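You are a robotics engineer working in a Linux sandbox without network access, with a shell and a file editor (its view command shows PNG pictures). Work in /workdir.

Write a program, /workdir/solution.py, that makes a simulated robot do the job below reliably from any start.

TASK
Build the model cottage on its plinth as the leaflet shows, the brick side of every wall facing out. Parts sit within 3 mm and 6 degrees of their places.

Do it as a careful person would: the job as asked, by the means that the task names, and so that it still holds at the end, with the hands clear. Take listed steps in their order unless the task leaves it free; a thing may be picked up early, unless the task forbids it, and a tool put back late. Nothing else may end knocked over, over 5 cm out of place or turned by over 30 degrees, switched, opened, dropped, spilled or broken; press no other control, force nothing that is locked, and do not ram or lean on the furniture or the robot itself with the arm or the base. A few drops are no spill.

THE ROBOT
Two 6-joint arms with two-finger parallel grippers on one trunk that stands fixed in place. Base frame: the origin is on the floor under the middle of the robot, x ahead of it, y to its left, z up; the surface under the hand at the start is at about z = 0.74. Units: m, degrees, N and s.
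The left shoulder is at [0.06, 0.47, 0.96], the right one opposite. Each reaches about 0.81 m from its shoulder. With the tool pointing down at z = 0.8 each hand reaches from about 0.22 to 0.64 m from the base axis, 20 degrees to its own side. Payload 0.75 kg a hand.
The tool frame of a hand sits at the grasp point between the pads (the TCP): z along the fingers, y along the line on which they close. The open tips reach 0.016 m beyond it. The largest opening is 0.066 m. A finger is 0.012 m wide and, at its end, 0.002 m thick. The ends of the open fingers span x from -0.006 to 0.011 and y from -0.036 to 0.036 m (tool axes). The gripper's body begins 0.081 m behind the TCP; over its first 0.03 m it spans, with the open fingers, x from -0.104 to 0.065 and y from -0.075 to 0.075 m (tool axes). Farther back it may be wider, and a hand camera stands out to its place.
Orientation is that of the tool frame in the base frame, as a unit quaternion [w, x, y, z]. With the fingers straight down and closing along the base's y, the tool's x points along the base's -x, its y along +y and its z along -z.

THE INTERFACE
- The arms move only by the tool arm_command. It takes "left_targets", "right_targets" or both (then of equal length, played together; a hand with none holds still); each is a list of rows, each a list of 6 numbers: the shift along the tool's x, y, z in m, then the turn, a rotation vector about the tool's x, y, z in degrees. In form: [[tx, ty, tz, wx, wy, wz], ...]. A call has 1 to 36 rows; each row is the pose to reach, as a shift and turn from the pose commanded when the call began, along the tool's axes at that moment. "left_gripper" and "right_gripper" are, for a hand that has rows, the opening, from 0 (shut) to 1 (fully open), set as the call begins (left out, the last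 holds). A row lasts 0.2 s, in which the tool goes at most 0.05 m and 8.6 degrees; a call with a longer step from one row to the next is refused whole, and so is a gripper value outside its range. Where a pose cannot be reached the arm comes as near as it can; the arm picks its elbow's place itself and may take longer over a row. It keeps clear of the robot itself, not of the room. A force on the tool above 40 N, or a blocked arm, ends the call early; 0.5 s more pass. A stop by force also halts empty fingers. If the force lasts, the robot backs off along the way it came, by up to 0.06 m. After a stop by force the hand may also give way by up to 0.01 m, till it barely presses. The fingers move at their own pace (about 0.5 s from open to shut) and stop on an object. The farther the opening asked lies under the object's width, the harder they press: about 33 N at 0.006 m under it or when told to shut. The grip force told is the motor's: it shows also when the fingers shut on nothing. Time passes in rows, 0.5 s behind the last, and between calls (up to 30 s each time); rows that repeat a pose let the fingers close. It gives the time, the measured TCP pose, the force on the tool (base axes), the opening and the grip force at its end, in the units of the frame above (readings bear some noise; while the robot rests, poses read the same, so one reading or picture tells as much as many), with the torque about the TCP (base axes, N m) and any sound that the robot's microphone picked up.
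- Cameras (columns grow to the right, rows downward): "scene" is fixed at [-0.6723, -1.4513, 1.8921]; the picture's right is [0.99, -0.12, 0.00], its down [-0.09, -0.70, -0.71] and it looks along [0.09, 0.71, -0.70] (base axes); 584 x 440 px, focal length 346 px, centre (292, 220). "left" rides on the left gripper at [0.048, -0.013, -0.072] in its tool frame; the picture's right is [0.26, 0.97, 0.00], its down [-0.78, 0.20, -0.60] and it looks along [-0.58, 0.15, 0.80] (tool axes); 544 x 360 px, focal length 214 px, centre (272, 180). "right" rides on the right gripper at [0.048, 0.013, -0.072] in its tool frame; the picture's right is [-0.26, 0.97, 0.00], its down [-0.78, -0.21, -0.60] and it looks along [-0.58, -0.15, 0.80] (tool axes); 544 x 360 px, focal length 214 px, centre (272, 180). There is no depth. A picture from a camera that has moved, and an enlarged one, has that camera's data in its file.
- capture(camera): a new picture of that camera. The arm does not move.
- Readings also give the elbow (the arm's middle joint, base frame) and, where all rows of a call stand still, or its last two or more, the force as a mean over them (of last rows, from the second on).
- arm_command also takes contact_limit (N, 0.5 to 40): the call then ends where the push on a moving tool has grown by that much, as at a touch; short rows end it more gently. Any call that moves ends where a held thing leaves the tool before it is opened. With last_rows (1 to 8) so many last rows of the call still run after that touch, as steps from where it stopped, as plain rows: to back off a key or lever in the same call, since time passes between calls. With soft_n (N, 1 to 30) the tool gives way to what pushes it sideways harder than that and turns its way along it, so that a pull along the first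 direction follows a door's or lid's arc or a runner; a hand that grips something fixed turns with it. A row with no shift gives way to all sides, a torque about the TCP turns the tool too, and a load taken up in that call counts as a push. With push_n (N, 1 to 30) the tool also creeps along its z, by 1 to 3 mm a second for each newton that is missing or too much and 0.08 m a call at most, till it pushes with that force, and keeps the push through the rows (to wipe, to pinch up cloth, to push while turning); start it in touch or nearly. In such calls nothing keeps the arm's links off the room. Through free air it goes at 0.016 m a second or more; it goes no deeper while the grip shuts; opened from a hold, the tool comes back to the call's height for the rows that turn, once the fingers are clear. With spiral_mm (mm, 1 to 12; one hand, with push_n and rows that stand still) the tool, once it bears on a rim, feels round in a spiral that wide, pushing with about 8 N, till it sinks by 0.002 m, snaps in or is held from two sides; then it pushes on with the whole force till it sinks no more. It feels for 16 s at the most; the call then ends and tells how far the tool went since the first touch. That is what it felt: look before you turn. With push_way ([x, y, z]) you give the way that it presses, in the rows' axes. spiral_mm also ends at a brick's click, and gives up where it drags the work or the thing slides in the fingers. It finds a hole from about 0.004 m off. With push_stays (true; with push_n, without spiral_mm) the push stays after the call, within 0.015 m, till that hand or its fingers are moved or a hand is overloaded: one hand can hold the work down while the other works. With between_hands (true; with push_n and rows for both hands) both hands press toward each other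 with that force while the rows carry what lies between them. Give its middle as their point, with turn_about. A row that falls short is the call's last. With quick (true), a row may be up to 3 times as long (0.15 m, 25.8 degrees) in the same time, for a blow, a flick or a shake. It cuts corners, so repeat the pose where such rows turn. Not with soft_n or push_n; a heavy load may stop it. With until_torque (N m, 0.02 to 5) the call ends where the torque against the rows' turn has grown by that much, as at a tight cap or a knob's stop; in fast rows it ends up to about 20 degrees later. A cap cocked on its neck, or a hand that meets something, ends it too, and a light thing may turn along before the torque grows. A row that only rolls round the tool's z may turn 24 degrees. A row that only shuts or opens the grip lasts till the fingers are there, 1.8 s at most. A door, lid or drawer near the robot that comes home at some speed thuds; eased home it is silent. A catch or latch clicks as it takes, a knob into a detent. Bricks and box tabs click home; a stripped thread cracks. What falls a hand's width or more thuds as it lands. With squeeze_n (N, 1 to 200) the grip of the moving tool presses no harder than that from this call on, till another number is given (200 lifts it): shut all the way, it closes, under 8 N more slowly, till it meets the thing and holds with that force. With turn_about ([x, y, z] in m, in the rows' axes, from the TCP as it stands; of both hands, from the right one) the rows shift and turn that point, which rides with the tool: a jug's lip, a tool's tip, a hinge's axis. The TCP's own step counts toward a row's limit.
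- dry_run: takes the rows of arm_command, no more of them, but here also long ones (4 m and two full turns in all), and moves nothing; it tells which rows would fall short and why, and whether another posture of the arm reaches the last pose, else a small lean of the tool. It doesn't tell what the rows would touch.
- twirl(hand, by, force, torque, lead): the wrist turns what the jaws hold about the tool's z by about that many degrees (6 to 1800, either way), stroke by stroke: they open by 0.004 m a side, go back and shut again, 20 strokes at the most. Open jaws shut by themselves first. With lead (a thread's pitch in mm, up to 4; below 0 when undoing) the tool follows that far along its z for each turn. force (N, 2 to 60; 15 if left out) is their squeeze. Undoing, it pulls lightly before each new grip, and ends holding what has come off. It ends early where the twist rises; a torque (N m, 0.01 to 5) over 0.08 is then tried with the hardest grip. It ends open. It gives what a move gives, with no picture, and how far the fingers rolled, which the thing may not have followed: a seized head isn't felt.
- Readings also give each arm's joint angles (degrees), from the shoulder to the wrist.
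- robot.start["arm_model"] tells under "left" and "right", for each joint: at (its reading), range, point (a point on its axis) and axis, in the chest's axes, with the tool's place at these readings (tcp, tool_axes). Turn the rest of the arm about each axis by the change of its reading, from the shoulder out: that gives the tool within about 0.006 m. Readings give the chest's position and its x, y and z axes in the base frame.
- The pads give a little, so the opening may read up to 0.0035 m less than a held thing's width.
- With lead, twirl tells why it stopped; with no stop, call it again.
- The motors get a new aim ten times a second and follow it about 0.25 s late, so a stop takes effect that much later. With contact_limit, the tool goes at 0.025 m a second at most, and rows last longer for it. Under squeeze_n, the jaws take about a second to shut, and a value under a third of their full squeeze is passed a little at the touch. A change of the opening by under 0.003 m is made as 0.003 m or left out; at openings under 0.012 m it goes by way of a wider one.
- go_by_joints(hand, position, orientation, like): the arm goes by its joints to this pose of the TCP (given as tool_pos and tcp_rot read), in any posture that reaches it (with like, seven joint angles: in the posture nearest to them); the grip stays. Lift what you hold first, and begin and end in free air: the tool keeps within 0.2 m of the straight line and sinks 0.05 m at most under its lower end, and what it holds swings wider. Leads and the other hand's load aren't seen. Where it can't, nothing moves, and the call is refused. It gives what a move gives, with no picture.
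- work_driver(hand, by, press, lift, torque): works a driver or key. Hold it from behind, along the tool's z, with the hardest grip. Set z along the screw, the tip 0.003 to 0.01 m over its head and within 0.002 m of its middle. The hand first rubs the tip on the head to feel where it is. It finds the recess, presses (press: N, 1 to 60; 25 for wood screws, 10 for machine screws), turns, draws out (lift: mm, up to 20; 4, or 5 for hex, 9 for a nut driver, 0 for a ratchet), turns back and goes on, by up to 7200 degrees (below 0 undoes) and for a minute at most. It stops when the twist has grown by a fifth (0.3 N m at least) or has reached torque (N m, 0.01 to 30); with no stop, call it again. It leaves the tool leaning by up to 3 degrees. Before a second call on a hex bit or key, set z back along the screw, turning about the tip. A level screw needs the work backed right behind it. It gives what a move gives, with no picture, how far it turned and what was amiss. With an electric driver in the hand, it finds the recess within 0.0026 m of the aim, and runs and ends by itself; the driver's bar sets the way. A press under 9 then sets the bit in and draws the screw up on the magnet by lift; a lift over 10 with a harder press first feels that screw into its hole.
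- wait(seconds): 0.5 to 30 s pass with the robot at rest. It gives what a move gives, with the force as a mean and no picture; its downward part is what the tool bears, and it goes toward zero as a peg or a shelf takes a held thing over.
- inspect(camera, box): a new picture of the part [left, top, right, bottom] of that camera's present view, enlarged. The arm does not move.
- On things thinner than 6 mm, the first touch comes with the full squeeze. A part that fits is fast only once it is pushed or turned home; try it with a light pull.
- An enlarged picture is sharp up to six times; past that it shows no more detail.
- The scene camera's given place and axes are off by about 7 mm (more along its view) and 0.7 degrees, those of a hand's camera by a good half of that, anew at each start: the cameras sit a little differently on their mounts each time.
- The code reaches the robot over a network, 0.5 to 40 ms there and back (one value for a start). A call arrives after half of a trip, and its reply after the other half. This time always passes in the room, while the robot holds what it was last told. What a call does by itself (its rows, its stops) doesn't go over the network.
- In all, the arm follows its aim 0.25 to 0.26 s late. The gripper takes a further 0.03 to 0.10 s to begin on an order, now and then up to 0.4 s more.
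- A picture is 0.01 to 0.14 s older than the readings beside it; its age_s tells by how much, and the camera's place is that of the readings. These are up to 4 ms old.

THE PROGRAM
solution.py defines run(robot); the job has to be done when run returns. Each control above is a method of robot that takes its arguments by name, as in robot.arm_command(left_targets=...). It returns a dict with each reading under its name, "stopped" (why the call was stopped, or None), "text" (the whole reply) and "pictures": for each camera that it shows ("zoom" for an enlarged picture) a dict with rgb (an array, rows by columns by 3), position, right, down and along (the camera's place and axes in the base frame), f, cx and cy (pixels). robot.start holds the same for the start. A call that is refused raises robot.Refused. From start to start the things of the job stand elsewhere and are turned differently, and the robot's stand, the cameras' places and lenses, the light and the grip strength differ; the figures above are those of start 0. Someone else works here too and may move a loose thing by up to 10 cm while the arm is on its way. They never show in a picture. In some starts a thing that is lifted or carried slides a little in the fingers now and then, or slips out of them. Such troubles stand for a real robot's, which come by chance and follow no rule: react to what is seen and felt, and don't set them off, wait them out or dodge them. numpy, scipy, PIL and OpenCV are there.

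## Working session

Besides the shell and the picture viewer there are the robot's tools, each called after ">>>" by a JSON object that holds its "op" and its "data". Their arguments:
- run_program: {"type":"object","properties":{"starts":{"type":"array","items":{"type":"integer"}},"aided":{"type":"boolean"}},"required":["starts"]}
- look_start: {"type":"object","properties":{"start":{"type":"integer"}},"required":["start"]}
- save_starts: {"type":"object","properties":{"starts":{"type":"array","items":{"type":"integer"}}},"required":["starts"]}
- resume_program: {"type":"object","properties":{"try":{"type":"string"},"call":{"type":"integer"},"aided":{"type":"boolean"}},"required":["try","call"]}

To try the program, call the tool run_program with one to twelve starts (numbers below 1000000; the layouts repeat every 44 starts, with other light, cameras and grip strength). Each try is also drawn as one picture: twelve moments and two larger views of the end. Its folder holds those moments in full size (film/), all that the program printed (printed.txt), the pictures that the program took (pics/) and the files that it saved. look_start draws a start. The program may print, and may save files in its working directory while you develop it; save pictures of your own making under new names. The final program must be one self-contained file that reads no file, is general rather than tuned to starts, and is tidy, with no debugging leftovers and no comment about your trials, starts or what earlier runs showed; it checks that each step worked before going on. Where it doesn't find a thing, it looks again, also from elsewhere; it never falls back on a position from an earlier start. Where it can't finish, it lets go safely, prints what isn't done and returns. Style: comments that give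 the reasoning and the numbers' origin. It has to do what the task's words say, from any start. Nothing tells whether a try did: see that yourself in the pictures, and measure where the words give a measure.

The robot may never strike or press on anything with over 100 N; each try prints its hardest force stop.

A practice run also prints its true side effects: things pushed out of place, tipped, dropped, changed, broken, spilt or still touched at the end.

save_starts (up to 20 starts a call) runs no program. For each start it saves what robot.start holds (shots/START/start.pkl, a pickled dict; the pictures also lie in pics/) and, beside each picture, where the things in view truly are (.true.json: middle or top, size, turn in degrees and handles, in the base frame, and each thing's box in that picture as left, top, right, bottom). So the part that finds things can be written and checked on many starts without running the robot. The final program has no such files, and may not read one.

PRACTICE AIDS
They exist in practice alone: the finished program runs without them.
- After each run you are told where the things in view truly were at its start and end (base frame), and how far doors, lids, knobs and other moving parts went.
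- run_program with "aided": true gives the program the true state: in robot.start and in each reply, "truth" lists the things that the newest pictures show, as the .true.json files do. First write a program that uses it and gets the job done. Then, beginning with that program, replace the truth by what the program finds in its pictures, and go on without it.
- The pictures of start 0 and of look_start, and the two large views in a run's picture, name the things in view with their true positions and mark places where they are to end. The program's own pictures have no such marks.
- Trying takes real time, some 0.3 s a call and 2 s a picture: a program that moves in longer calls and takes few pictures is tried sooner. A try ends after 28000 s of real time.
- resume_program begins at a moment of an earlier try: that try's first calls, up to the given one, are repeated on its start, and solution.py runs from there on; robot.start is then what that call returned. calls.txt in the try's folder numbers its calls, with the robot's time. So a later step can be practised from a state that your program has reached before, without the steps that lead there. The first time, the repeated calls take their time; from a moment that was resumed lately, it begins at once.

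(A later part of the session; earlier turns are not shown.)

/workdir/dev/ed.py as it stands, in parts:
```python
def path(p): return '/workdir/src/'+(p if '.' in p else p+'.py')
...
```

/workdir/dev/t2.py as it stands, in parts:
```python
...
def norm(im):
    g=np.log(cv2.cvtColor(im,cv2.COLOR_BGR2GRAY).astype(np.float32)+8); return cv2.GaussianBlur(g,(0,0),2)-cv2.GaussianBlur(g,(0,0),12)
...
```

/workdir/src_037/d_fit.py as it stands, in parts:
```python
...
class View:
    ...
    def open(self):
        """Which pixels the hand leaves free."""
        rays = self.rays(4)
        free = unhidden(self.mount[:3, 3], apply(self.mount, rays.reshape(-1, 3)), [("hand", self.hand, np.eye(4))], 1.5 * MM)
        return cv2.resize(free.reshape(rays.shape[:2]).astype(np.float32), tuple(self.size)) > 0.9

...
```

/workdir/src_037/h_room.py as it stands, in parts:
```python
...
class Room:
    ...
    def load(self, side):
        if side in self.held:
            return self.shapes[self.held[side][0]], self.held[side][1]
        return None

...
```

>>> {"op": "run_program", "data": {"starts": [252,255,256,257,258,262,263,240]}}

```text
start 252: the program ran to its end; ended at 1359 s after 513 calls; force stops 0; side effects: none; picture: runs/037_start252/film.png
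truly, at the start (base frame, m): cottage plinth middle [0.429, 0.06, 0.753], turned -92.0 degrees; corner pier middle [0.302, 0.251, 0.794], turned -92.0 degrees; corner pier middle [0.374, 0.248, 0.794], turned -92.0 degrees; corner pier middle [0.446, 0.245, 0.794], turned -92.0 degrees; corner pier middle [0.625, 0.294, 0.752], turned -78.0 degrees; doorway wall middle [0.301, 0.385, 0.786], turned -92.0 degrees; weathered wall middle [0.365, 0.382, 0.786], turned -92.0 degrees; gable wall middle [0.44, 0.379, 0.81], turned -92.0 degrees; gable wall middle [0.515, 0.375, 0.81], turned -92.0 degrees; model door middle [0.314, -0.118, 0.79], turned -95.0 degrees; chimney stack middle [0.3, -0.288, 0.839], turned -95.0 degrees; model lamp post middle [0.309, -0.183, 0.799], turned -95.0 degrees; slate roof middle [0.453, -0.195, 0.784], turned -95.0 degrees; chimney pot middle [0.372, -0.309, 0.76], turned -95.0 degrees; wall parts board middle [0.413, 0.332, 0.755], turned -92.0 degrees; roof parts board middle [0.392, -0.21, 0.753], turned -95.0 degrees
truly, at the end (base frame, m): cottage plinth middle [0.429, 0.06, 0.753], turned -92.0 degrees; corner pier middle [0.4, -0.004, 0.794], turned -2.0 degrees; corner pier middle [0.404, 0.126, 0.794], turned -92.0 degrees; corner pier middle [0.49, -0.007, 0.795], turned 89.0 degrees; doorway wall middle [0.402, 0.062, 0.802], turned -92.0 degrees; weathered wall middle [0.491, 0.059, 0.802], turned 88.0 degrees; gable wall middle [0.449, 0.125, 0.826], turned 178.0 degrees; gable wall middle [0.444, -0.005, 0.826], turned -2.0 degrees; chimney stack middle [0.446, 0.029, 0.84], turned 88.0 degrees; model lamp post middle [0.359, -0.025, 0.799], turned -92.0 degrees; slate roof middle [0.446, 0.059, 0.866], turned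 -92.0 degrees; chimney pot middle [0.446, 0.029, 0.931], turned -91.0 degrees; folded t-shirt middle [0.42, -0.513, 0.771], turned -89.0 degrees; folded t-shirt middle [0.428, -0.508, 0.75], turned -91.0 degrees; wall parts board middle [0.413, 0.332, 0.755], turned -92.0 degrees
The cottage is built.

start 255: the program ran to its end; ended at 1894 s after 677 calls; force stops 0; side effects: none; picture: runs/037_start255/film.png
truly, at the start (base frame, m): cottage plinth middle [0.434, -0.105, 0.753], turned -91.0 degrees; corner pier middle [0.295, 0.003, 0.752], turned -169.0 degrees; corner pier middle [0.374, 0.1, 0.794], turned -90.0 degrees; corner pier middle [0.47, 0.028, 0.77], turned -91.0 degrees; corner pier middle [0.559, 0.042, 0.783], turned -99.0 degrees; doorway wall middle [0.295, 0.233, 0.786], turned -90.0 degrees; weathered wall middle [0.36, 0.233, 0.786], turned -90.0 degrees; gable wall middle [0.435, 0.233, 0.81], turned -90.0 degrees; gable wall middle [0.51, 0.233, 0.81], turned -90.0 degrees; model door middle [0.321, -0.276, 0.79], turned -91.0 degrees; chimney stack middle [0.319, -0.446, 0.839], turned -91.0 degrees; model lamp post middle [0.32, -0.341, 0.799], turned -91.0 degrees; slate roof middle [0.465, -0.343, 0.784], turned -91.0 degrees; chimney pot middle [0.392, -0.462, 0.76], turned -91.0 degrees; wall parts board middle [0.41, 0.185, 0.755], turned -90.0 degrees; roof parts board middle [0.405, -0.362, 0.753], turned -91.0 degrees
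truly, at the end (base frame, m): cottage plinth middle [0.434, -0.104, 0.753], turned -91.0 degrees; corner pier middle [0.405, -0.169, 0.794], turned -2.0 degrees; corner pier middle [0.408, -0.038, 0.794], turned -91.0 degrees; corner pier middle [0.495, -0.171, 0.794], turned 89.0 degrees; corner pier middle [0.498, -0.041, 0.794], turned 179.0 degrees; doorway wall middle [0.407, -0.103, 0.802], turned -91.0 degrees; weathered wall middle [0.497, -0.106, 0.802], turned 89.0 degrees; gable wall middle [0.453, -0.039, 0.826], turned 178.0 degrees; gable wall middle [0.45, -0.17, 0.826], turned -2.0 degrees; model door middle [0.416, -0.081, 0.79], turned -91.0 degrees; chimney stack middle [0.451, -0.135, 0.84], turned -91.0 degrees; model lamp post middle [0.364, -0.19, 0.799], turned -92.0 degrees; slate roof middle [0.452, -0.105, 0.866], turned -92.0 degrees; chimney pot middle [0.451, -0.134, 0.931], turned -93.0 degrees; roof parts board middle [0.405, -0.362, 0.753], turned -91.0 degrees; folded t-shirt middle [0.42, -0.663, 0.771], turned -89.0 degrees
Trouble: the pot does not sit right.
The cottage is built.

start 256: the program ran to its end; ended at 2206 s after 750 calls; force stops 0; side effects: none; picture: runs/037_start256/film.png
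truly, at the start (base frame, m): cottage plinth middle [0.546, -0.027, 0.753], turned -96.0 degrees; corner pier middle [0.402, 0.144, 0.794], turned -89.0 degrees; corner pier middle [0.474, 0.145, 0.794], turned -89.0 degrees; corner pier middle [0.546, 0.146, 0.794], turned -89.0 degrees; corner pier middle [0.671, 0.197, 0.783], turned -50.0 degrees; doorway wall middle [0.393, 0.277, 0.786], turned -89.0 degrees; weathered wall middle [0.458, 0.278, 0.786], turned -89.0 degrees; gable wall middle [0.533, 0.279, 0.81], turned -89.0 degrees; gable wall middle [0.608, 0.28, 0.81], turned -89.0 degrees; model door middle [0.444, -0.219, 0.79], turned -89.0 degrees; chimney stack middle [0.447, -0.389, 0.839], turned -89.0 degrees; model lamp post middle [0.445, -0.284, 0.799], turned -89.0 degrees; slate roof middle [0.59, -0.281, 0.784], turned -89.0 degrees; wall parts board middle [0.509, 0.231, 0.755], turned -89.0 degrees; roof parts board middle [0.53, -0.303, 0.753], turned -89.0 degrees
truly, at the end (base frame, m): cottage plinth middle [0.547, -0.026, 0.753], turned -95.0 degrees; corner pier middle [0.604, -0.097, 0.794], turned 85.0 degrees; corner pier middle [0.526, 0.041, 0.794], turned -95.0 degrees; corner pier middle [0.616, 0.033, 0.794], turned 175.0 degrees; corner pier middle [0.514, -0.088, 0.794], turned -6.0 degrees; doorway wall middle [0.521, -0.023, 0.802], turned -95.0 degrees; weathered wall middle [0.61, -0.032, 0.802], turned 85.0 degrees; gable wall middle [0.572, 0.037, 0.826], turned 175.0 degrees; gable wall middle [0.56, -0.093, 0.826], turned -5.0 degrees; model door middle [0.53, -0.003, 0.79], turned -95.0 degrees; chimney stack middle [0.562, -0.058, 0.84], turned -95.0 degrees; model lamp post middle [0.472, -0.107, 0.799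], turned -95.0 degrees; slate roof middle [0.566, -0.028, 0.866], turned -95.0 degrees; chimney pot middle [0.562, -0.058, 0.931], turned -132.0 degrees
Trouble: the pot is not where it was.
The cottage is built.

start 257: the program ran to its end; ended at 1680 s after 613 calls; force stops 0; side effects: none; picture: runs/037_start257/film.png
truly, at the start (base frame, m): cottage plinth middle [0.531, -0.093, 0.753], turned -90.0 degrees; corner pier middle [0.411, -0.009, 0.752], turned -155.0 degrees; corner pier middle [0.474, 0.1, 0.794], turned -90.0 degrees; corner pier middle [0.546, 0.1, 0.794], turned -90.0 degrees; corner pier middle [0.673, 0.175, 0.783], turned -23.0 degrees; doorway wall middle [0.395, 0.233, 0.786], turned -90.0 degrees; weathered wall middle [0.46, 0.233, 0.786], turned -90.0 degrees; gable wall middle [0.535, 0.233, 0.81], turned -90.0 degrees; gable wall middle [0.61, 0.233, 0.81], turned -90.0 degrees; model door middle [0.408, -0.278, 0.79], turned -90.0 degrees; chimney stack middle [0.408, -0.448, 0.839], turned -90.0 degrees; model lamp post middle [0.408, -0.343, 0.799], turned -90.0 degrees; slate roof middle [0.553, -0.342, 0.784], turned -90.0 degrees; chimney pot middle [0.482, -0.463, 0.76], turned -90.0 degrees; roof parts board middle [0.493, -0.363, 0.753], turned -90.0 degrees; wall parts board middle [0.51, 0.185, 0.755], turned -90.0 degrees
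truly, at the end (base frame, m): cottage plinth middle [0.531, -0.093, 0.753], turned -90.0 degrees; corner pier middle [0.593, -0.159, 0.794], turned 90.0 degrees; corner pier middle [0.594, -0.029, 0.794], turned 179.0 degrees; corner pier middle [0.504, -0.028, 0.794], turned -90.0 degrees; corner pier middle [0.503, -0.158, 0.794], turned 0.0 degrees; doorway wall middle [0.504, -0.092, 0.802], turned -91.0 degrees; weathered wall middle [0.594, -0.093, 0.802], turned 90.0 degrees; gable wall middle [0.549, -0.029, 0.826], turned 179.0 degrees; gable wall middle [0.548, -0.158, 0.826], turned -1.0 degrees; model door middle [0.512, -0.071, 0.79], turned -91.0 degrees; chimney stack middle [0.549, -0.123, 0.84], turned -90.0 degrees; model lamp post middle [0.463, -0.181, 0.799], turned -90.0 degrees; slate roof middle [0.548, -0.093, 0.866], turned -90.0 degrees; chimney pot middle [0.549, -0.124, 0.931], turned -90.0 degrees; roof parts board middle [0.493, -0.363, 0.753], turned -90.0 degrees
The cottage is built.

start 258: the program ran to its end; ended at 1450 s after 489 calls; force stops 0; side effects: none; picture: runs/037_start258/film.png
truly, at the start (base frame, m): cottage plinth middle [0.442, -0.004, 0.753], turned -90.0 degrees; corner pier middle [0.314, 0.097, 0.752], turned -177.0 degrees; corner pier middle [0.374, 0.2, 0.794], turned -90.0 degrees; corner pier middle [0.446, 0.2, 0.794], turned -90.0 degrees; corner pier middle [0.572, 0.145, 0.783], turned 130.0 degrees; doorway wall middle [0.295, 0.333, 0.786], turned -90.0 degrees; weathered wall middle [0.36, 0.333, 0.786], turned -90.0 degrees; gable wall middle [0.435, 0.333, 0.81], turned -90.0 degrees; gable wall middle [0.51, 0.333, 0.81], turned -90.0 degrees; model door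 middle [0.311, -0.183, 0.79], turned -87.0 degrees; chimney stack middle [0.319, -0.353, 0.839], turned -87.0 degrees; model lamp post middle [0.314, -0.248, 0.799], turned -87.0 degrees; slate roof middle [0.459, -0.241, 0.784], turned -87.0 degrees; chimney pot middle [0.392, -0.364, 0.76], turned -87.0 degrees; roof parts board middle [0.4, -0.264, 0.753], turned -87.0 degrees; wall parts board middle [0.41, 0.285, 0.755], turned -90.0 degrees
truly, at the end (base frame, m): cottage plinth middle [0.442, -0.004, 0.753], turned -90.0 degrees; corner pier middle [0.504, -0.069, 0.794], turned 90.0 degrees; corner pier middle [0.414, -0.069, 0.794], turned 0.0 degrees; corner pier middle [0.415, 0.061, 0.794], turned -90.0 degrees; corner pier middle [0.505, 0.061, 0.794], turned 180.0 degrees; doorway wall middle [0.415, -0.003, 0.802], turned -90.0 degrees; weathered wall middle [0.504, -0.004, 0.802], turned 90.0 degrees; gable wall middle [0.46, 0.061, 0.826], turned 180.0 degrees; gable wall middle [0.458, -0.069, 0.826], turned 0.0 degrees; chimney stack middle [0.46, -0.034, 0.84], turned -91.0 degrees; model lamp post middle [0.373, -0.092, 0.799], turned -91.0 degrees; slate roof middle [0.459, -0.004, 0.866], turned -91.0 degrees; chimney pot middle [0.46, -0.035, 0.931], turned -90.0 degrees; folded t-shirt middle [0.42, -0.563, 0.771], turned -89.0 degrees; folded t-shirt middle [0.428, -0.558, 0.75], turned -91.0 degrees; wall parts board middle [0.41, 0.285, 0.755], turned -90.0 degrees
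The cottage is built.

start 262: the program ran to its end; ended at 1840 s after 553 calls; force stops 0; side effects: none; picture: runs/037_start262/film.png
truly, at the start (base frame, m): cottage plinth middle [0.44, 0.015, 0.753], turned -90.0 degrees; corner pier middle [0.302, 0.2, 0.794], turned -90.0 degrees; corner pier middle [0.438, 0.138, 0.772], turned -19.0 degrees; corner pier middle [0.446, 0.2, 0.794], turned -90.0 degrees; corner pier middle [0.559, 0.139, 0.783], turned 24.0 degrees; doorway wall middle [0.295, 0.333, 0.786], turned -90.0 degrees; weathered wall middle [0.36, 0.333, 0.786], turned -90.0 degrees; gable wall middle [0.435, 0.333, 0.81], turned -90.0 degrees; gable wall middle [0.51, 0.333, 0.81], turned -90.0 degrees; model door middle [0.358, -0.177, 0.79], turned -92.0 degrees; chimney stack middle [0.353, -0.347, 0.839], turned -92.0 degrees; model lamp post middle [0.356, -0.242, 0.799], turned -92.0 degrees; slate roof middle [0.501, -0.246, 0.784], turned -92.0 degrees; chimney pot middle [0.426, -0.364, 0.76], turned -92.0 degrees; wall parts board middle [0.41, 0.285, 0.755], turned -90.0 degrees; roof parts board middle [0.441, -0.264, 0.753], turned -92.0 degrees
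truly, at the end (base frame, m): cottage plinth middle [0.44, 0.015, 0.753], turned -90.0 degrees; corner pier middle [0.503, 0.08, 0.794], turned 180.0 degrees; corner pier middle [0.503, -0.05, 0.794], turned 90.0 degrees; corner pier middle [0.413, -0.05, 0.794], turned 0.0 degrees; corner pier middle [0.413, 0.08, 0.794], turned -90.0 degrees; doorway wall middle [0.414, 0.015, 0.802], turned -90.0 degrees; weathered wall middle [0.503, 0.015, 0.802], turned 90.0 degrees; gable wall middle [0.458, -0.05, 0.826], turned 0.0 degrees; model door middle [0.421, 0.037, 0.79], turned -91.0 degrees; chimney stack middle [0.458, -0.015, 0.84], turned -90.0 degrees; model lamp post middle [0.372, -0.073, 0.799], turned -90.0 degrees; slate roof middle [0.458, 0.015, 0.866], turned -90.0 degrees; chimney pot middle [0.458, -0.015, 0.931], turned -90.0 degrees; folded t-shirt middle [0.42, -0.563, 0.771], turned -89.0 degrees; folded t-shirt middle [0.428, -0.558, 0.75], turned -91.0 degrees; wall parts board middle [0.41, 0.285, 0.755], turned -90.0 degrees
Trouble: the roof is not where it was.
The cottage is built.

start 263: the program ran to its end; ended at 1680 s after 608 calls; force stops 0; side effects: none; picture: runs/037_start263/film.png
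truly, at the start (base frame, m): cottage plinth middle [0.437, -0.094, 0.753], turned -100.0 degrees; corner pier middle [0.302, 0.1, 0.794], turned -90.0 degrees; corner pier middle [0.34, -0.005, 0.752], turned 1.0 degrees; corner pier middle [0.446, 0.1, 0.794], turned -90.0 degrees; corner pier middle [0.553, 0.174, 0.791], turned -58.0 degrees; doorway wall middle [0.295, 0.233, 0.786], turned -90.0 degrees; weathered wall middle [0.36, 0.233, 0.786], turned -90.0 degrees; gable wall middle [0.435, 0.233, 0.81], turned -90.0 degrees; gable wall middle [0.51, 0.233, 0.81], turned -90.0 degrees; model door middle [0.31, -0.283, 0.79], turned -87.0 degrees; chimney stack middle [0.319, -0.453, 0.839], turned -87.0 degrees; model lamp post middle [0.314, -0.348, 0.799], turned -87.0 degrees; slate roof middle [0.459, -0.34, 0.784], turned -87.0 degrees; chimney pot middle [0.393, -0.464, 0.76], turned -87.0 degrees; roof parts board middle [0.4, -0.364, 0.753], turned -87.0 degrees; wall parts board middle [0.41, 0.185, 0.755], turned -90.0 degrees
truly, at the end (base frame, m): cottage plinth middle [0.437, -0.094, 0.753], turned -100.0 degrees; corner pier middle [0.51, -0.041, 0.794], turned 169.0 degrees; corner pier middle [0.488, -0.169, 0.794], turned 80.0 degrees; corner pier middle [0.399, -0.154, 0.794], turned -10.0 degrees; corner pier middle [0.421, -0.026, 0.794], turned -99.0 degrees; doorway wall middle [0.41, -0.09, 0.802], turned -99.0 degrees; weathered wall middle [0.498, -0.105, 0.802], turned 80.0 degrees; gable wall middle [0.465, -0.033, 0.826], turned 170.0 degrees; gable wall middle [0.443, -0.161, 0.826], turned -10.0 degrees; model door middle [0.422, -0.069, 0.79], turned -100.0 degrees; chimney stack middle [0.45, -0.127, 0.84], turned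 -100.0 degrees; model lamp post middle [0.355, -0.17, 0.799], turned -100.0 degrees; slate roof middle [0.454, -0.098, 0.866], turned -100.0 degrees; chimney pot middle [0.45, -0.126, 0.931], turned -100.0 degrees; roof parts board middle [0.4, -0.364, 0.753], turned -87.0 degrees; folded t-shirt middle [0.42, -0.663, 0.771], turned -89.0 degrees
Trouble: the right hand shut to 0.0 mm, which is not the weathered wall.
The cottage is built.

start 240: the program ran to its end; ended at 1479 s after 523 calls; force stops 0; side effects: none; picture: runs/037_start240/film.png
truly, at the start (base frame, m): cottage plinth middle [0.435, 0.002, 0.753], turned -85.0 degrees; corner pier middle [0.476, 0.124, 0.772], turned 2.0 degrees; corner pier middle [0.374, 0.2, 0.794], turned -90.0 degrees; corner pier middle [0.361, 0.126, 0.752], turned -99.0 degrees; corner pier middle [0.567, 0.169, 0.783], turned -114.0 degrees; doorway wall middle [0.295, 0.333, 0.786], turned -90.0 degrees; weathered wall middle [0.36, 0.333, 0.786], turned -90.0 degrees; gable wall middle [0.435, 0.333, 0.81], turned -90.0 degrees; gable wall middle [0.51, 0.333, 0.81], turned -90.0 degrees; model door middle [0.351, -0.174, 0.79], turned -88.0 degrees; chimney stack middle [0.357, -0.344, 0.839], turned -88.0 degrees; model lamp post middle [0.354, -0.239, 0.799], turned -88.0 degrees; slate roof middle [0.499, -0.234, 0.784], turned -88.0 degrees; chimney pot middle [0.431, -0.356, 0.76], turned -88.0 degrees; wall parts board middle [0.41, 0.285, 0.755], turned -90.0 degrees; roof parts board middle [0.439, -0.256, 0.753], turned -88.0 degrees
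truly, at the end (base frame, m): cottage plinth middle [0.435, 0.003, 0.753], turned -85.0 degrees; corner pier middle [0.504, -0.057, 0.794], turned 95.0 degrees; corner pier middle [0.414, -0.064, 0.794], turned 5.0 degrees; corner pier middle [0.403, 0.065, 0.794], turned -85.0 degrees; corner pier middle [0.493, 0.073, 0.794], turned -175.0 degrees; doorway wall middle [0.409, 0.0, 0.802], turned -85.0 degrees; weathered wall middle [0.499, 0.009, 0.802], turned 95.0 degrees; gable wall middle [0.449, 0.069, 0.826], turned -175.0 degrees; gable wall middle [0.459, -0.06, 0.826], turned 5.0 degrees; model door middle [0.415, 0.022, 0.79], turned -84.0 degrees; chimney stack middle [0.456, -0.026, 0.84], turned -86.0 degrees; model lamp post middle [0.375, -0.091, 0.799], turned -85.0 degrees; slate roof middle [0.454, 0.004, 0.866], turned -85.0 degrees; chimney pot middle [0.456, -0.026, 0.931], turned -84.0 degrees; folded t-shirt middle [0.42, -0.563, 0.771], turned -89.0 degrees; folded t-shirt middle [0.428, -0.558, 0.75], turned -91.0 degrees
Trouble: the weathered wall does not sit right.
The cottage is built.
```

```bash
cd /workdir; ls runs/037_start255 | head; ls runs/037_start255/film; ls runs/037_start255/pics | wc -l; tail -3 runs/037_start255/calls.txt | cut -c1-250; df -h /workdir | tail -1
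```

```text
calls.txt
film
film.png
pics
printed.txt
solution.py
00_0s.png
01_40s.png
02_96s.png
03_132s.png
04_238s.png
05_400s.png
06_574s.png
07_844s.png
08_1185s.png
09_1384s.png
10_1619s.png
11_1894s.png
392
675 1882.8 s arm_command
676 1882.9 s inspect
677 1894.3 s arm_command
/dev/vda        252G  5.9G   76G   8% /
```

View /workdir/runs/037_start255/film.png

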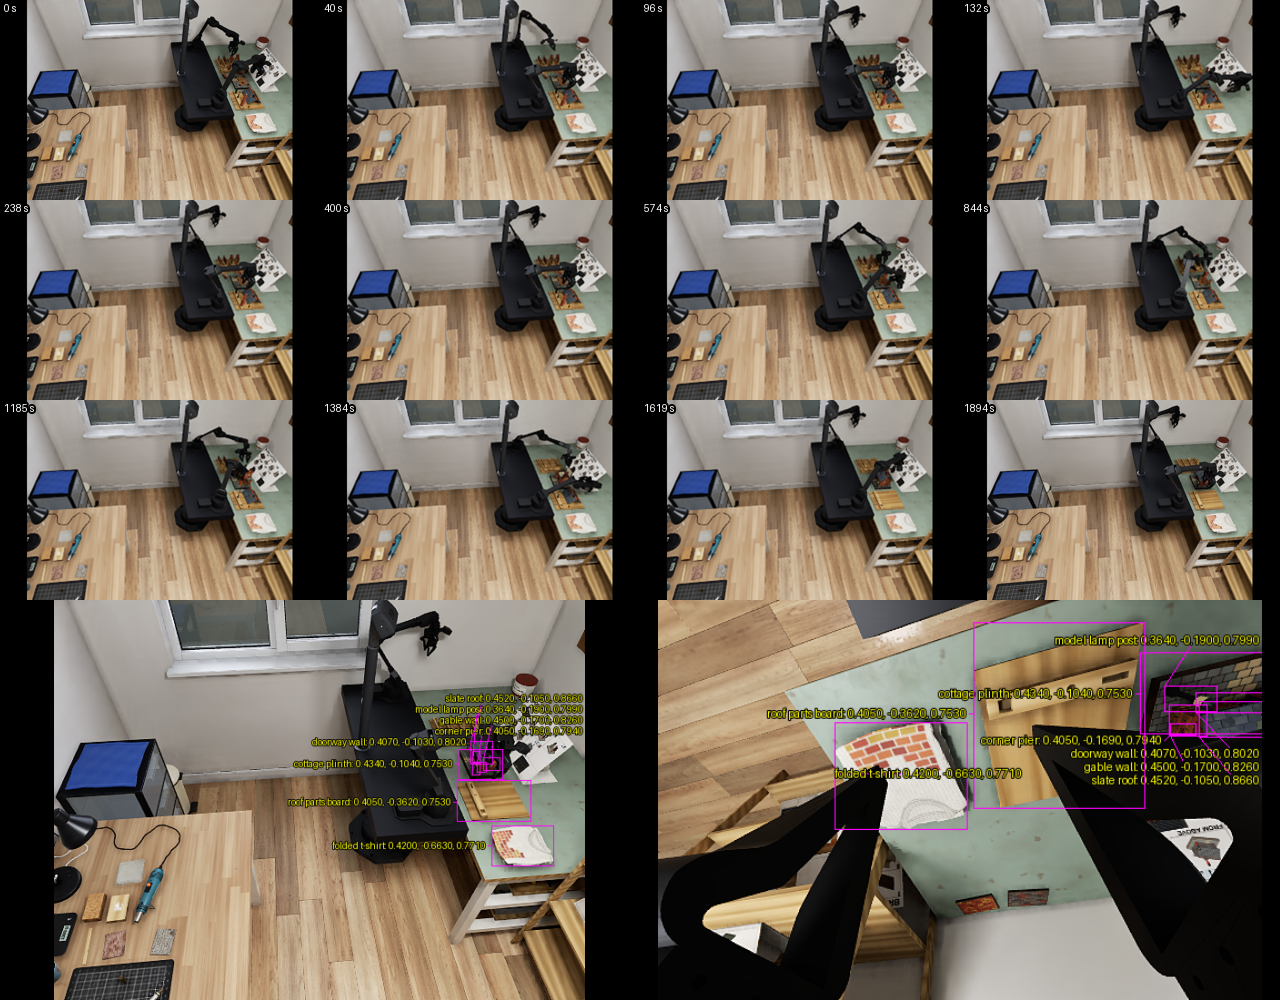

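```bash
cd /workdir; cat > dev/chk.py <<'E'
"""stdin: 'start | kind x y z yaw; ...' in mm and degrees; first item the plinth"""
import sys,numpy as np
from scipy.optimize import least_squares
S={'p':[(-65,-26,794,0),(65,-26,794,90),(65,64,794,180),(-65,64,794,270)],'dw':[(0,-26,802,0)],'ww':[(0,64,802,180)],
'g':[(-65,19,826,-90),(65,19,826,90)],'d':[(-22,-18.4,790,0)],'s':[(30,19,840,None)],'l':[(88.5,-68,799,None)],'r':[(0,19,866,0)],'pot':[(30,19,931,None)]}
for line in sys.stdin:
    if '|' not in line: continue
    n,rest=line.split('|'); it=[s.split() for s in rest.split(';')]
    P=np.array(it[0][1:],float); out=[]
    a=np.radians(P[3]); R=np.array([[np.cos(a),-np.sin(a)],[np.sin(a),np.cos(a)]])
    for k,*v in it[1:]:
        v=np.array(v,float); loc=R.T@(v[:2]-P[:2])
        s=min(S[k],key=lambda s:np.hypot(*(loc-s[:2])))
        d=np.r_[loc-s[:2],v[2]-s[2]]
        t=(v[3]-P[3]-(s[3] or 0)+180)%360-180
        if s[3] is None: t=(t+45)%90-45 if k=='s' else 0
        out.append((np.linalg.norm(d),abs(t),k))
    print(n,len(out),'listed; worst %.1f mm (%s), %.0f deg'%(max(out)[0],max(out)[2],max(o[1] for o in out)),' '.join('%s%.1f'%(o[2],o[0]) for o in out))
E
python dev/chk.py <<'E'
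252|P 429 60 753 -92;p 400 -4 794 -2;p 404 126 794 -92;p 490 -7 795 89;dw 402 62 802 -92;ww 491 59 802 88;g 449 125 826 178;g 444 -5 826 -2;s 446 29 840 88;l 359 -25 799 -92;r 446 59 866 -92;pot 446 29 931 -91
255|P 434 -104 753 -91;p 405 -169 794 -2;p 408 -38 794 -91;p 495 -171 794 89;p 498 -41 794 179;dw 407 -103 802 -91;ww 497 -106 802 89;g 453 -39 826 178;g 450 -170 826 -2;d 416 -81 790 -91;s 451 -135 840 -91;l 364 -190 799 -92;r 452 -105 866 -92;pot 451 -134 931 -93
256|P 547 -26 753 -95;p 604 -97 794 85;p 526 41 794 -95;p 616 33 794 175;p 514 -88 794 -6;dw 521 -23 802 -95;ww 610 -32 802 85;g 572 37 826 175;g 560 -93 826 -5;d 530 -3 790 -95;s 562 -58 840 -95;l 472 -107 799 -95;r 566 -28 866 -95;pot 562 -58 931 -132
257|P 531 -93 753 -90;p 593 -159 794 90;p 594 -29 794 179;p 504 -28 794 -90;p 503 -158 794 0;dw 504 -92 802 -91;ww 594 -93 802 90;g 549 -29 826 179;g 548 -158 826 -1;d 512 -71 790 -91;s 549 -123 840 -90;l 463 -181 799 -90;r 548 -93 866 -90;pot 549 -124 931 -90
258|P 442 -4 753 -90;p 504 -69 794 90;p 414 -69 794 0;p 415 61 794 -90;p 505 61 794 180;dw 415 -3 802 -90;ww 504 -4 802 90;g 460 61 826 180;g 458 -69 826 0;s 460 -34 840 -91;l 373 -92 799 -91;r 459 -4 866 -91;pot 460 -35 931 -90
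262|P 440 15 753 -90;p 503 80 794 180;p 503 -50 794 90;p 413 -50 794 0;p 413 80 794 -90;dw 414 15 802 -90;ww 503 15 802 90;g 458 -50 826 0;d 421 37 790 -91;s 458 -15 840 -90;l 372 -73 799 -90;r 458 15 866 -90;pot 458 -15 931 -90
263|P 437 -94 753 -100;p 510 -41 794 169;p 488 -169 794 80;p 399 -154 794 -10;p 421 -26 794 -99;dw 410 -90 802 -99;ww 498 -105 802 80;g 465 -33 826 170;g 443 -161 826 -10;d 422 -69 790 -100;s 450 -127 840 -100;l 355 -170 799 -100;r 454 -98 866 -100;pot 450 -126 931 -100
240|P 435 3 753 -85;p 504 -57 794 95;p 414 -64 794 5;p 403 65 794 -85;p 493 73 794 -175;dw 409 0 802 -85;ww 499 9 802 95;g 449 69 826 -175;g 459 -60 826 5;d 415 22 790 -84;s 456 -26 840 -86;l 375 -91 799 -85;r 454 4 866 -85;pot 456 -26 931 -84
E
cat dev/mont.py; for s in 252 258 262; do ls runs/037_start$s/pics/*.png | tail -8 | xargs -n1 basename | tr '\n' ' '; echo; done
```

```text
252 11 listed; worst 2.3 mm (ww), 1 deg p0.7 p1.3 p1.2 dw1.5 ww2.3 g1.4 g1.8 s1.0 l1.5 r2.0 pot1.0
255 13 listed; worst 2.1 mm (p), 1 deg p1.9 p1.3 p2.1 p1.4 dw1.1 ww1.3 g1.2 g2.0 d0.7 s1.6 l1.4 r1.2 pot1.5
256 13 listed; worst 1.5 mm (p), 1 deg p1.3 p0.8 p0.5 p1.5 dw0.7 ww0.9 g0.4 g0.6 d0.8 s1.4 l1.3 r0.4 pot1.4
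257 13 listed; worst 2.2 mm (p), 1 deg p2.2 p1.4 p1.0 p2.0 dw1.4 ww1.0 g1.4 g2.0 d0.6 s1.0 l0.5 r2.0 pot1.4
258 12 listed; worst 3.0 mm (g), 1 deg p2.0 p2.0 p1.0 p1.0 dw1.4 ww2.0 g1.0 g3.0 s1.0 l1.1 r2.0 pot1.4
262 12 listed; worst 1.0 mm (p), 1 deg p1.0 p1.0 p1.0 p1.0 dw0.0 ww1.0 g1.0 d0.6 s1.0 l0.5 r1.0 pot1.0
263 13 listed; worst 2.0 mm (ww), 1 deg p1.3 p0.8 p1.2 p1.8 dw1.5 ww2.0 g2.0 g1.5 d0.7 s0.5 l0.7 r1.8 pot1.0
240 13 listed; worst 1.3 mm (d), 1 deg p0.9 p0.8 p0.7 p0.3 dw0.7 ww0.5 g0.8 g0.6 d1.3 s0.9 l0.1 r0.7 pot0.9
import sys, glob, cv2, numpy as np
def mont(files, cols, out, rot=False, scale=1.0, label=True):
    ims=[]
    for f in files:
        im=cv2.imread(f) if isinstance(f,str) else f
        if rot: im=cv2.rotate(im,cv2.ROTATE_180)
        if scale!=1: im=cv2.resize(im,None,fx=scale,fy=scale,interpolation=cv2.INTER_AREA if scale<1 else cv2.INTER_CUBIC)
        im=im.copy()
        if label and isinstance(f,str): cv2.putText(im,f.split('/')[-1][:-4],(3,14),0,0.45,(0,255,255),1)
        ims.append(im)
    h=max(i.shape[0] for i in ims); w=max(i.shape[1] for i in ims)
    rows=(len(ims)+cols-1)//cols
    M=np.zeros((rows*h,cols*w,3),np.uint8)
    for k,im in enumerate(ims): M[k//cols*h:k//cols*h+im.shape[0],k%cols*w:k%cols*w+im.shape[1]]=im
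    cv2.imwrite(out,M)
if __name__=='__main__':
    a=sys.argv[1:]
    rot='-r' in a; a=[x for x in a if x!='-r']
    sc=1.0
    if '-s' in a: i=a.index('-s'); sc=float(a[i+1]); del a[i:i+2]
    mont(a[2:],int(a[0]),a[1],rot,sc)
544_zoom.png 545_zoom.png 548_zoom.png 549_zoom.png 554_zoom.png 556_zoom.png 559_zoom.png 561_zoom.png 
519_zoom.png 520_zoom.png 523_zoom.png 524_zoom.png 529_zoom.png 532_zoom.png 535_zoom.png 537_zoom.png 
592_zoom.png 593_zoom.png 596_zoom.png 597_zoom.png 603_zoom.png 606_zoom.png 608_zoom.png 610_zoom.png 
```

```bash
cd /workdir; cat > dev/ends.txt <<'E'
252|P 429 60 753 -92;p 400 -4 794 -2;p 404 126 794 -92;p 490 -7 795 89;dw 402 62 802 -92;ww 491 59 802 88;g 449 125 826 178;g 444 -5 826 -2;s 446 29 840 88;l 359 -25 799 -92;r 446 59 866 -92;pot 446 29 931 -91
255|P 434 -104 753 -91;p 405 -169 794 -2;p 408 -38 794 -91;p 495 -171 794 89;p 498 -41 794 179;dw 407 -103 802 -91;ww 497 -106 802 89;g 453 -39 826 178;g 450 -170 826 -2;d 416 -81 790 -91;s 451 -135 840 -91;l 364 -190 799 -92;r 452 -105 866 -92;pot 451 -134 931 -93
256|P 547 -26 753 -95;p 604 -97 794 85;p 526 41 794 -95;p 616 33 794 175;p 514 -88 794 -6;dw 521 -23 802 -95;ww 610 -32 802 85;g 572 37 826 175;g 560 -93 826 -5;d 530 -3 790 -95;s 562 -58 840 -95;l 472 -107 799 -95;r 566 -28 866 -95;pot 562 -58 931 -132
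257|P 531 -93 753 -90;p 593 -159 794 90;p 594 -29 794 179;p 504 -28 794 -90;p 503 -158 794 0;dw 504 -92 802 -91;ww 594 -93 802 90;g 549 -29 826 179;g 548 -158 826 -1;d 512 -71 790 -91;s 549 -123 840 -90;l 463 -181 799 -90;r 548 -93 866 -90;pot 549 -124 931 -90
258|P 442 -4 753 -90;p 504 -69 794 90;p 414 -69 794 0;p 415 61 794 -90;p 505 61 794 180;dw 415 -3 802 -90;ww 504 -4 802 90;g 460 61 826 180;g 458 -69 826 0;s 460 -34 840 -91;l 373 -92 799 -91;r 459 -4 866 -91;pot 460 -35 931 -90
262|P 440 15 753 -90;p 503 80 794 180;p 503 -50 794 90;p 413 -50 794 0;p 413 80 794 -90;dw 414 15 802 -90;ww 503 15 802 90;g 458 -50 826 0;d 421 37 790 -91;s 458 -15 840 -90;l 372 -73 799 -90;r 458 15 866 -90;pot 458 -15 931 -90
263|P 437 -94 753 -100;p 510 -41 794 169;p 488 -169 794 80;p 399 -154 794 -10;p 421 -26 794 -99;dw 410 -90 802 -99;ww 498 -105 802 80;g 465 -33 826 170;g 443 -161 826 -10;d 422 -69 790 -100;s 450 -127 840 -100;l 355 -170 799 -100;r 454 -98 866 -100;pot 450 -126 931 -100
240|P 435 3 753 -85;p 504 -57 794 95;p 414 -64 794 5;p 403 65 794 -85;p 493 73 794 -175;dw 409 0 802 -85;ww 499 9 802 95;g 449 69 826 -175;g 459 -60 826 5;d 415 22 790 -84;s 456 -26 840 -86;l 375 -91 799 -85;r 454 4 866 -85;pot 456 -26 931 -84
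E
cat > dev/chk2.py <<'E'
import sys,numpy as np,collections
S={'p':[(-65,-26,794,0),(65,-26,794,90),(65,64,794,180),(-65,64,794,270)],'dw':[(0,-26,802,0)],'ww':[(0,64,802,180)],
'g':[(-65,19,826,-90),(65,19,826,90)],'d':[(-22,-18.4,790,0)],'s':[(30,19,840,None)],'l':[(88.5,-68,799,None)],'r':[(0,19,866,0)],'pot':[(30,19,931,None)]}
D=collections.defaultdict(list)
for line in open('/workdir/dev/ends.txt'):
    n,rest=line.split('|'); it=[s.split() for s in rest.split(';')]
    P=np.array(it[0][1:],float)
    a=np.radians(P[3]); R=np.array([[np.cos(a),-np.sin(a)],[np.sin(a),np.cos(a)]])
    for k,*v in it[1:]:
        v=np.array(v,float); loc=R.T@(v[:2]-P[:2])
        s=min(S[k],key=lambda s:np.hypot(*(loc-s[:2])))
        D[k,s[:2]].append(loc-s[:2])
for k,v in D.items(): print(k,len(v),np.mean(v,0).round(1),np.std(v,0).round(1))
E
python dev/chk2.py; cat src/g_plinth.py | head -60; sed -n 14,62p src/c_kit.py; python - <<'E'
import json
d=json.load(open('/workdir/shots/0/pics/000_left.true.json')) if __import__('os').path.exists('/workdir/shots/0/pics/000_left.true.json') else None
print(str(d)[:900])
E
```

```text
('p', (65, -26)) 8 [ 0.1 -1.4] [0.3 0.5]
('p', (-65, -26)) 8 [ 0.1 -1. ] [0.4 0.3]
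('p', (65, 64)) 8 [ 0.4 -1.2] [0.5 0.6]
('dw', (0, -26)) 8 [-0.4 -0.7] [0.7 0.5]
('ww', (0, 64)) 8 [ 0.  -1.2] [0.6 0.8]
('g', (-65, 19)) 7 [ 0.1 -0.8] [0.5 0.9]
('g', (65, 19)) 8 [ 0.1 -1.5] [0.4 0.8]
('s', (30, 19)) 8 [ 0.3 -1. ] [0.3 0.3]
('l', (88.5, -68)) 8 [-0.6  0. ] [0.6 0.6]
('r', (0, 19)) 8 [ 0.4 -1.2] [0.3 0.8]
('pot', (30, 19)) 8 [ 0.3 -1. ] [0.6 0.3]
('p', (-65, 64)) 7 [ 0.4 -0.8] [0.4 0.4]
('d', (-22, -18.4)) 6 [ 0.2 -0.4] [0.6 0.3]
from f_arm import *  # DEV
from c_kit import *  # DEV

# ----------------------------------------------------------------------------
# First guesses for the flat things, from top views of the table in 4 mm cells. They are
# correlated in warmth (red against blue) and brightness, which needs no knowledge of the light.
# ----------------------------------------------------------------------------
CELL = 4


def plinth_template():
    """A warm floor and path in cold cobbles, and dark holes."""
    x, y = np.meshgrid(np.arange(-102, 103, CELL), np.arange(-84, 85, CELL))
    hole = within(x, y, HOLES)
    return np.dstack([np.where(within(x, y, [FLOOR]), 1, 0.5 * within(x, y, [PATH])) * ~hole + 0.4 * hole, -0.8 * hole])


def board_template(board):
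    """Warm wood with a margin of the cold table; on one board the colder roof."""
    x, y = np.meshgrid(np.arange(-152, 153, CELL), np.arange(-172, 173, CELL))
    roof = within(x, y, [((-106, 66), (-8, 128))]) * (board == "roof board")
    return np.dstack([within(x, y, [((-125, 125), (-145, 145))]) - 1.3 * roof, 0 * x])


def matches(views, template, middles, yaws, brightness):
    """The best pose for each middle of a search field 0.8 m wide and each yaw, best first."""
    template, n, pictures, found = template.astype(np.float32), 200, [], []
    for view in views:
        picture = np.dstack([view.log[..., 0] - view.log[..., 2], brightness * view.log.mean(2)])
        pictures.append((picture - picture[view.open].mean(0)) * view.open[..., None])
    cells = np.dstack([*np.meshgrid(*[np.arange(n) - n / 2] * 2), np.zeros((n, n))]) * CELL * MM
    for middle, yaw in itertools.product(middles, yaws):
        T, scores = upright(*middle, yaw), 0
        for view, picture in zip(views, pictures):
            pixels = view.project(view.tool @ view.mount, apply(T, cells))[0].astype(np.float32)
            top = cv2.remap(picture, pixels, None, cv2.INTER_LINEAR) + RANDOM.normal(0, 0.03, (n, n, 2)).astype(np.float32)
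            scores = scores + cv2.matchTemplate(top, template, cv2.TM_CCOEFF_NORMED)
        _, score, _, at = cv2.minMaxLoc(scores)
        found.append((score, T @ upright(*(np.array(at) + (np.array(template.shape[1::-1]) - 1 - n) / 2) * CELL * MM, 0)))
    return [T for _, T in sorted(found, key=lambda f: -f[0])]


def plinth_guesses(view):
    """An uncalibrated camera may be 6 degrees off, which makes the plinth look a tenth larger or smaller."""
    middles = [(0.47, 0, PLINTH_TOP + z) for z in (-0.03, 0, 0.03)]
    return matches([view], plinth_template(), middles, np.arange(0, 360, 6) * DEG, 0.5)[:6]


def sight_plinth(view, guess, slack):
    """Fits the plinth to one picture, first without the cobbles, whose pattern repeats."""
    fit = Fit([view], {view.frame: view.tool, "plinth": guess}, {"plinth": Prior(guess, slack)},
              {"plinth": SHAPES["plinth"]}, ["plinth"], 600)
    return fit.trace(fine=False).settle(10, 7, 5, 3, 2).trace(fine=True).settle(2.5, 1.5, 1.5)
COURSE, BRICK, JOINT, RELIEF = 9, 21, 0.7, 0.7     # half a joint; how far bricks stand proud
QUARTERS = [rot(EZ * k * np.pi / 2).round() for k in range(4)]


def within(x, y, areas, by=0.0):
    return np.any([(u[0] - by < x) & (x < u[1] + by) & (v[0] - by < y) & (y < v[1] + by) for u, v in areas], 0)


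def plinth_shape():
    """Origin: the middle of the top; x to the right and y away, seen from the door."""
    s = Shape(6)
    s.box((-105, 105), (-86, 86), (-26, 0))
    for x, y in HOLES[:-1]:
        s.outline(level(x, y, 0), EZ, -BRIGHTER)
    s.outline(circle(*LAMP_HOLE, 0, 6), EZ, -BRIGHTER)
    for a, b, side in (((-53, -26), (53, -26), EY), ((-53, 64), (53, 64), -EY),
                       ((-65, -14), (-65, 52), EX), ((65, -14), (65, 52), -EX)):
        s.edge(a + (0,), b + (0,), EZ, side=side, tone=WARMER)
    s.patch(level(*FLOOR, 0), EZ, "floor", lambda p: not within(p[0], p[1], HOLES, 2))
    s.patch(level((-105, 105), (-86, 86), 0), EZ, "cobble", lambda p: not within(p[0], p[1], HOLES + [FLOOR, PATH], 5))
    for row in range(14):
        y = -86 + (row + 0.5) * 172 / 14
        for x in np.arange(-96 - 9 * (row % 2), 106, 18):
            for side, half in ((EX, 8.4), (-EX, 8.4), (EY, 5.55), (-EY, 5.55)):
                p = np.array([x, y, 0]) - side * half
                if abs(p[0]) < 103 and abs(p[1]) < 84 and not within(p[0], p[1], HOLES + [FLOOR], 2.5):
                    way = np.cross(EZ, side)
                    s.edge(p - way, p + way, EZ, side=side, tone=BRIGHTER, fine=True)
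    return s.finish()


def add_courses(s, x, y, rows, turn):
    """The level joints on a column's side."""
    s.patch(panel(x, y, (0, rows * COURSE)) @ turn.T, turn @ -EY, "brick")
    for row in range(rows):
        face = panel((x[0] + 1, x[1] - 1), y - RELIEF, (row * COURSE + JOINT, (row + 1) * COURSE - JOINT))
        s.outline(face @ turn.T, turn @ -EY, BRICKIER, fine=True, skip=(1, 3) + (0,) * (row == 0) + (2,) * (row == rows - 1))


def add_tenon(s, depth):
    s.solid(box_corners((-9, 9), (-9, 9), (-depth, 0)))
    s.creases(level((-9, 9), (-9, 9), 1.5 - depth), (0, 0, depth - 1.5), ends=(0,), material="tenon")
    s.patch(level((-9, 9), (-9, 9), -depth), -EZ, "tenon")


def pier_shape():
    """The grooves face +x and +y, as on the front left corner."""
    s = Shape(3.5)
    half, groove, back, mouth, top = 11.3, 3.55, 6, 5.65, 72
{'time_s': 0.0, 'things': [{'name': 'cottage plinth', 'centre': [0.441, -0.041, 0.753], 'size': [0.21, 0.172, 0.026], 'yaw': -81.0, 'tilt': 0, 'foot_top_z': [0.74, 0.766], 'box': [38, 28, 235, 174]}, {'name': 'corner pier', 'centre': [0.471, 0.263, 0.791], 'size': [0.024, 0.024, 0.087], 'yaw': -162.0, 'tilt': 0, 'foot_top_z': [0.748, 0.835], 'box': [336, 171, 347, 212]}, {'name': 'corner pier', 'centre': [0.374, 0.15, 0.794], 'size': [0.024, 0.024, 0.087], 'yaw': -90.0, 'tilt': 0, 'foot_top_z': [0.751, 0.838], 'box': [292, 97, 325, 142]}, {'name': 'corner pier', 'centre': [0.446, 0.15, 0.794], 'size': [0.024, 0.024, 0.087], 'yaw': -90.0, 'tilt': 0, 'foot_top_z': [0.751, 0.838], 'box': [277, 145, 301, 189]}, {'name': 'corner pier', 'centre': [0.573, 0.206, 0.783], 'size': [0.024, 0.024, 0.087], 'yaw': 35.0, 'tilt': 0, 'foot_top_z': [0.74, 0.827], 'box': [285, 201, 304, 246]}, {'name': 'do
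```

```bash
cd /workdir; f=""; for s in 252 255 256 257 258 262 263 240; do f="$f $(ls runs/037_start$s/pics/*zoom.png | tail -3 | tr '\n' ' ')"; done; python dev/mont.py 6 /tmp/m.png -s 0.42 $f; python -c "
import cv2;print(cv2.imread('/tmp/m.png').shape)"
```

```text
(604, 1368, 3)
```

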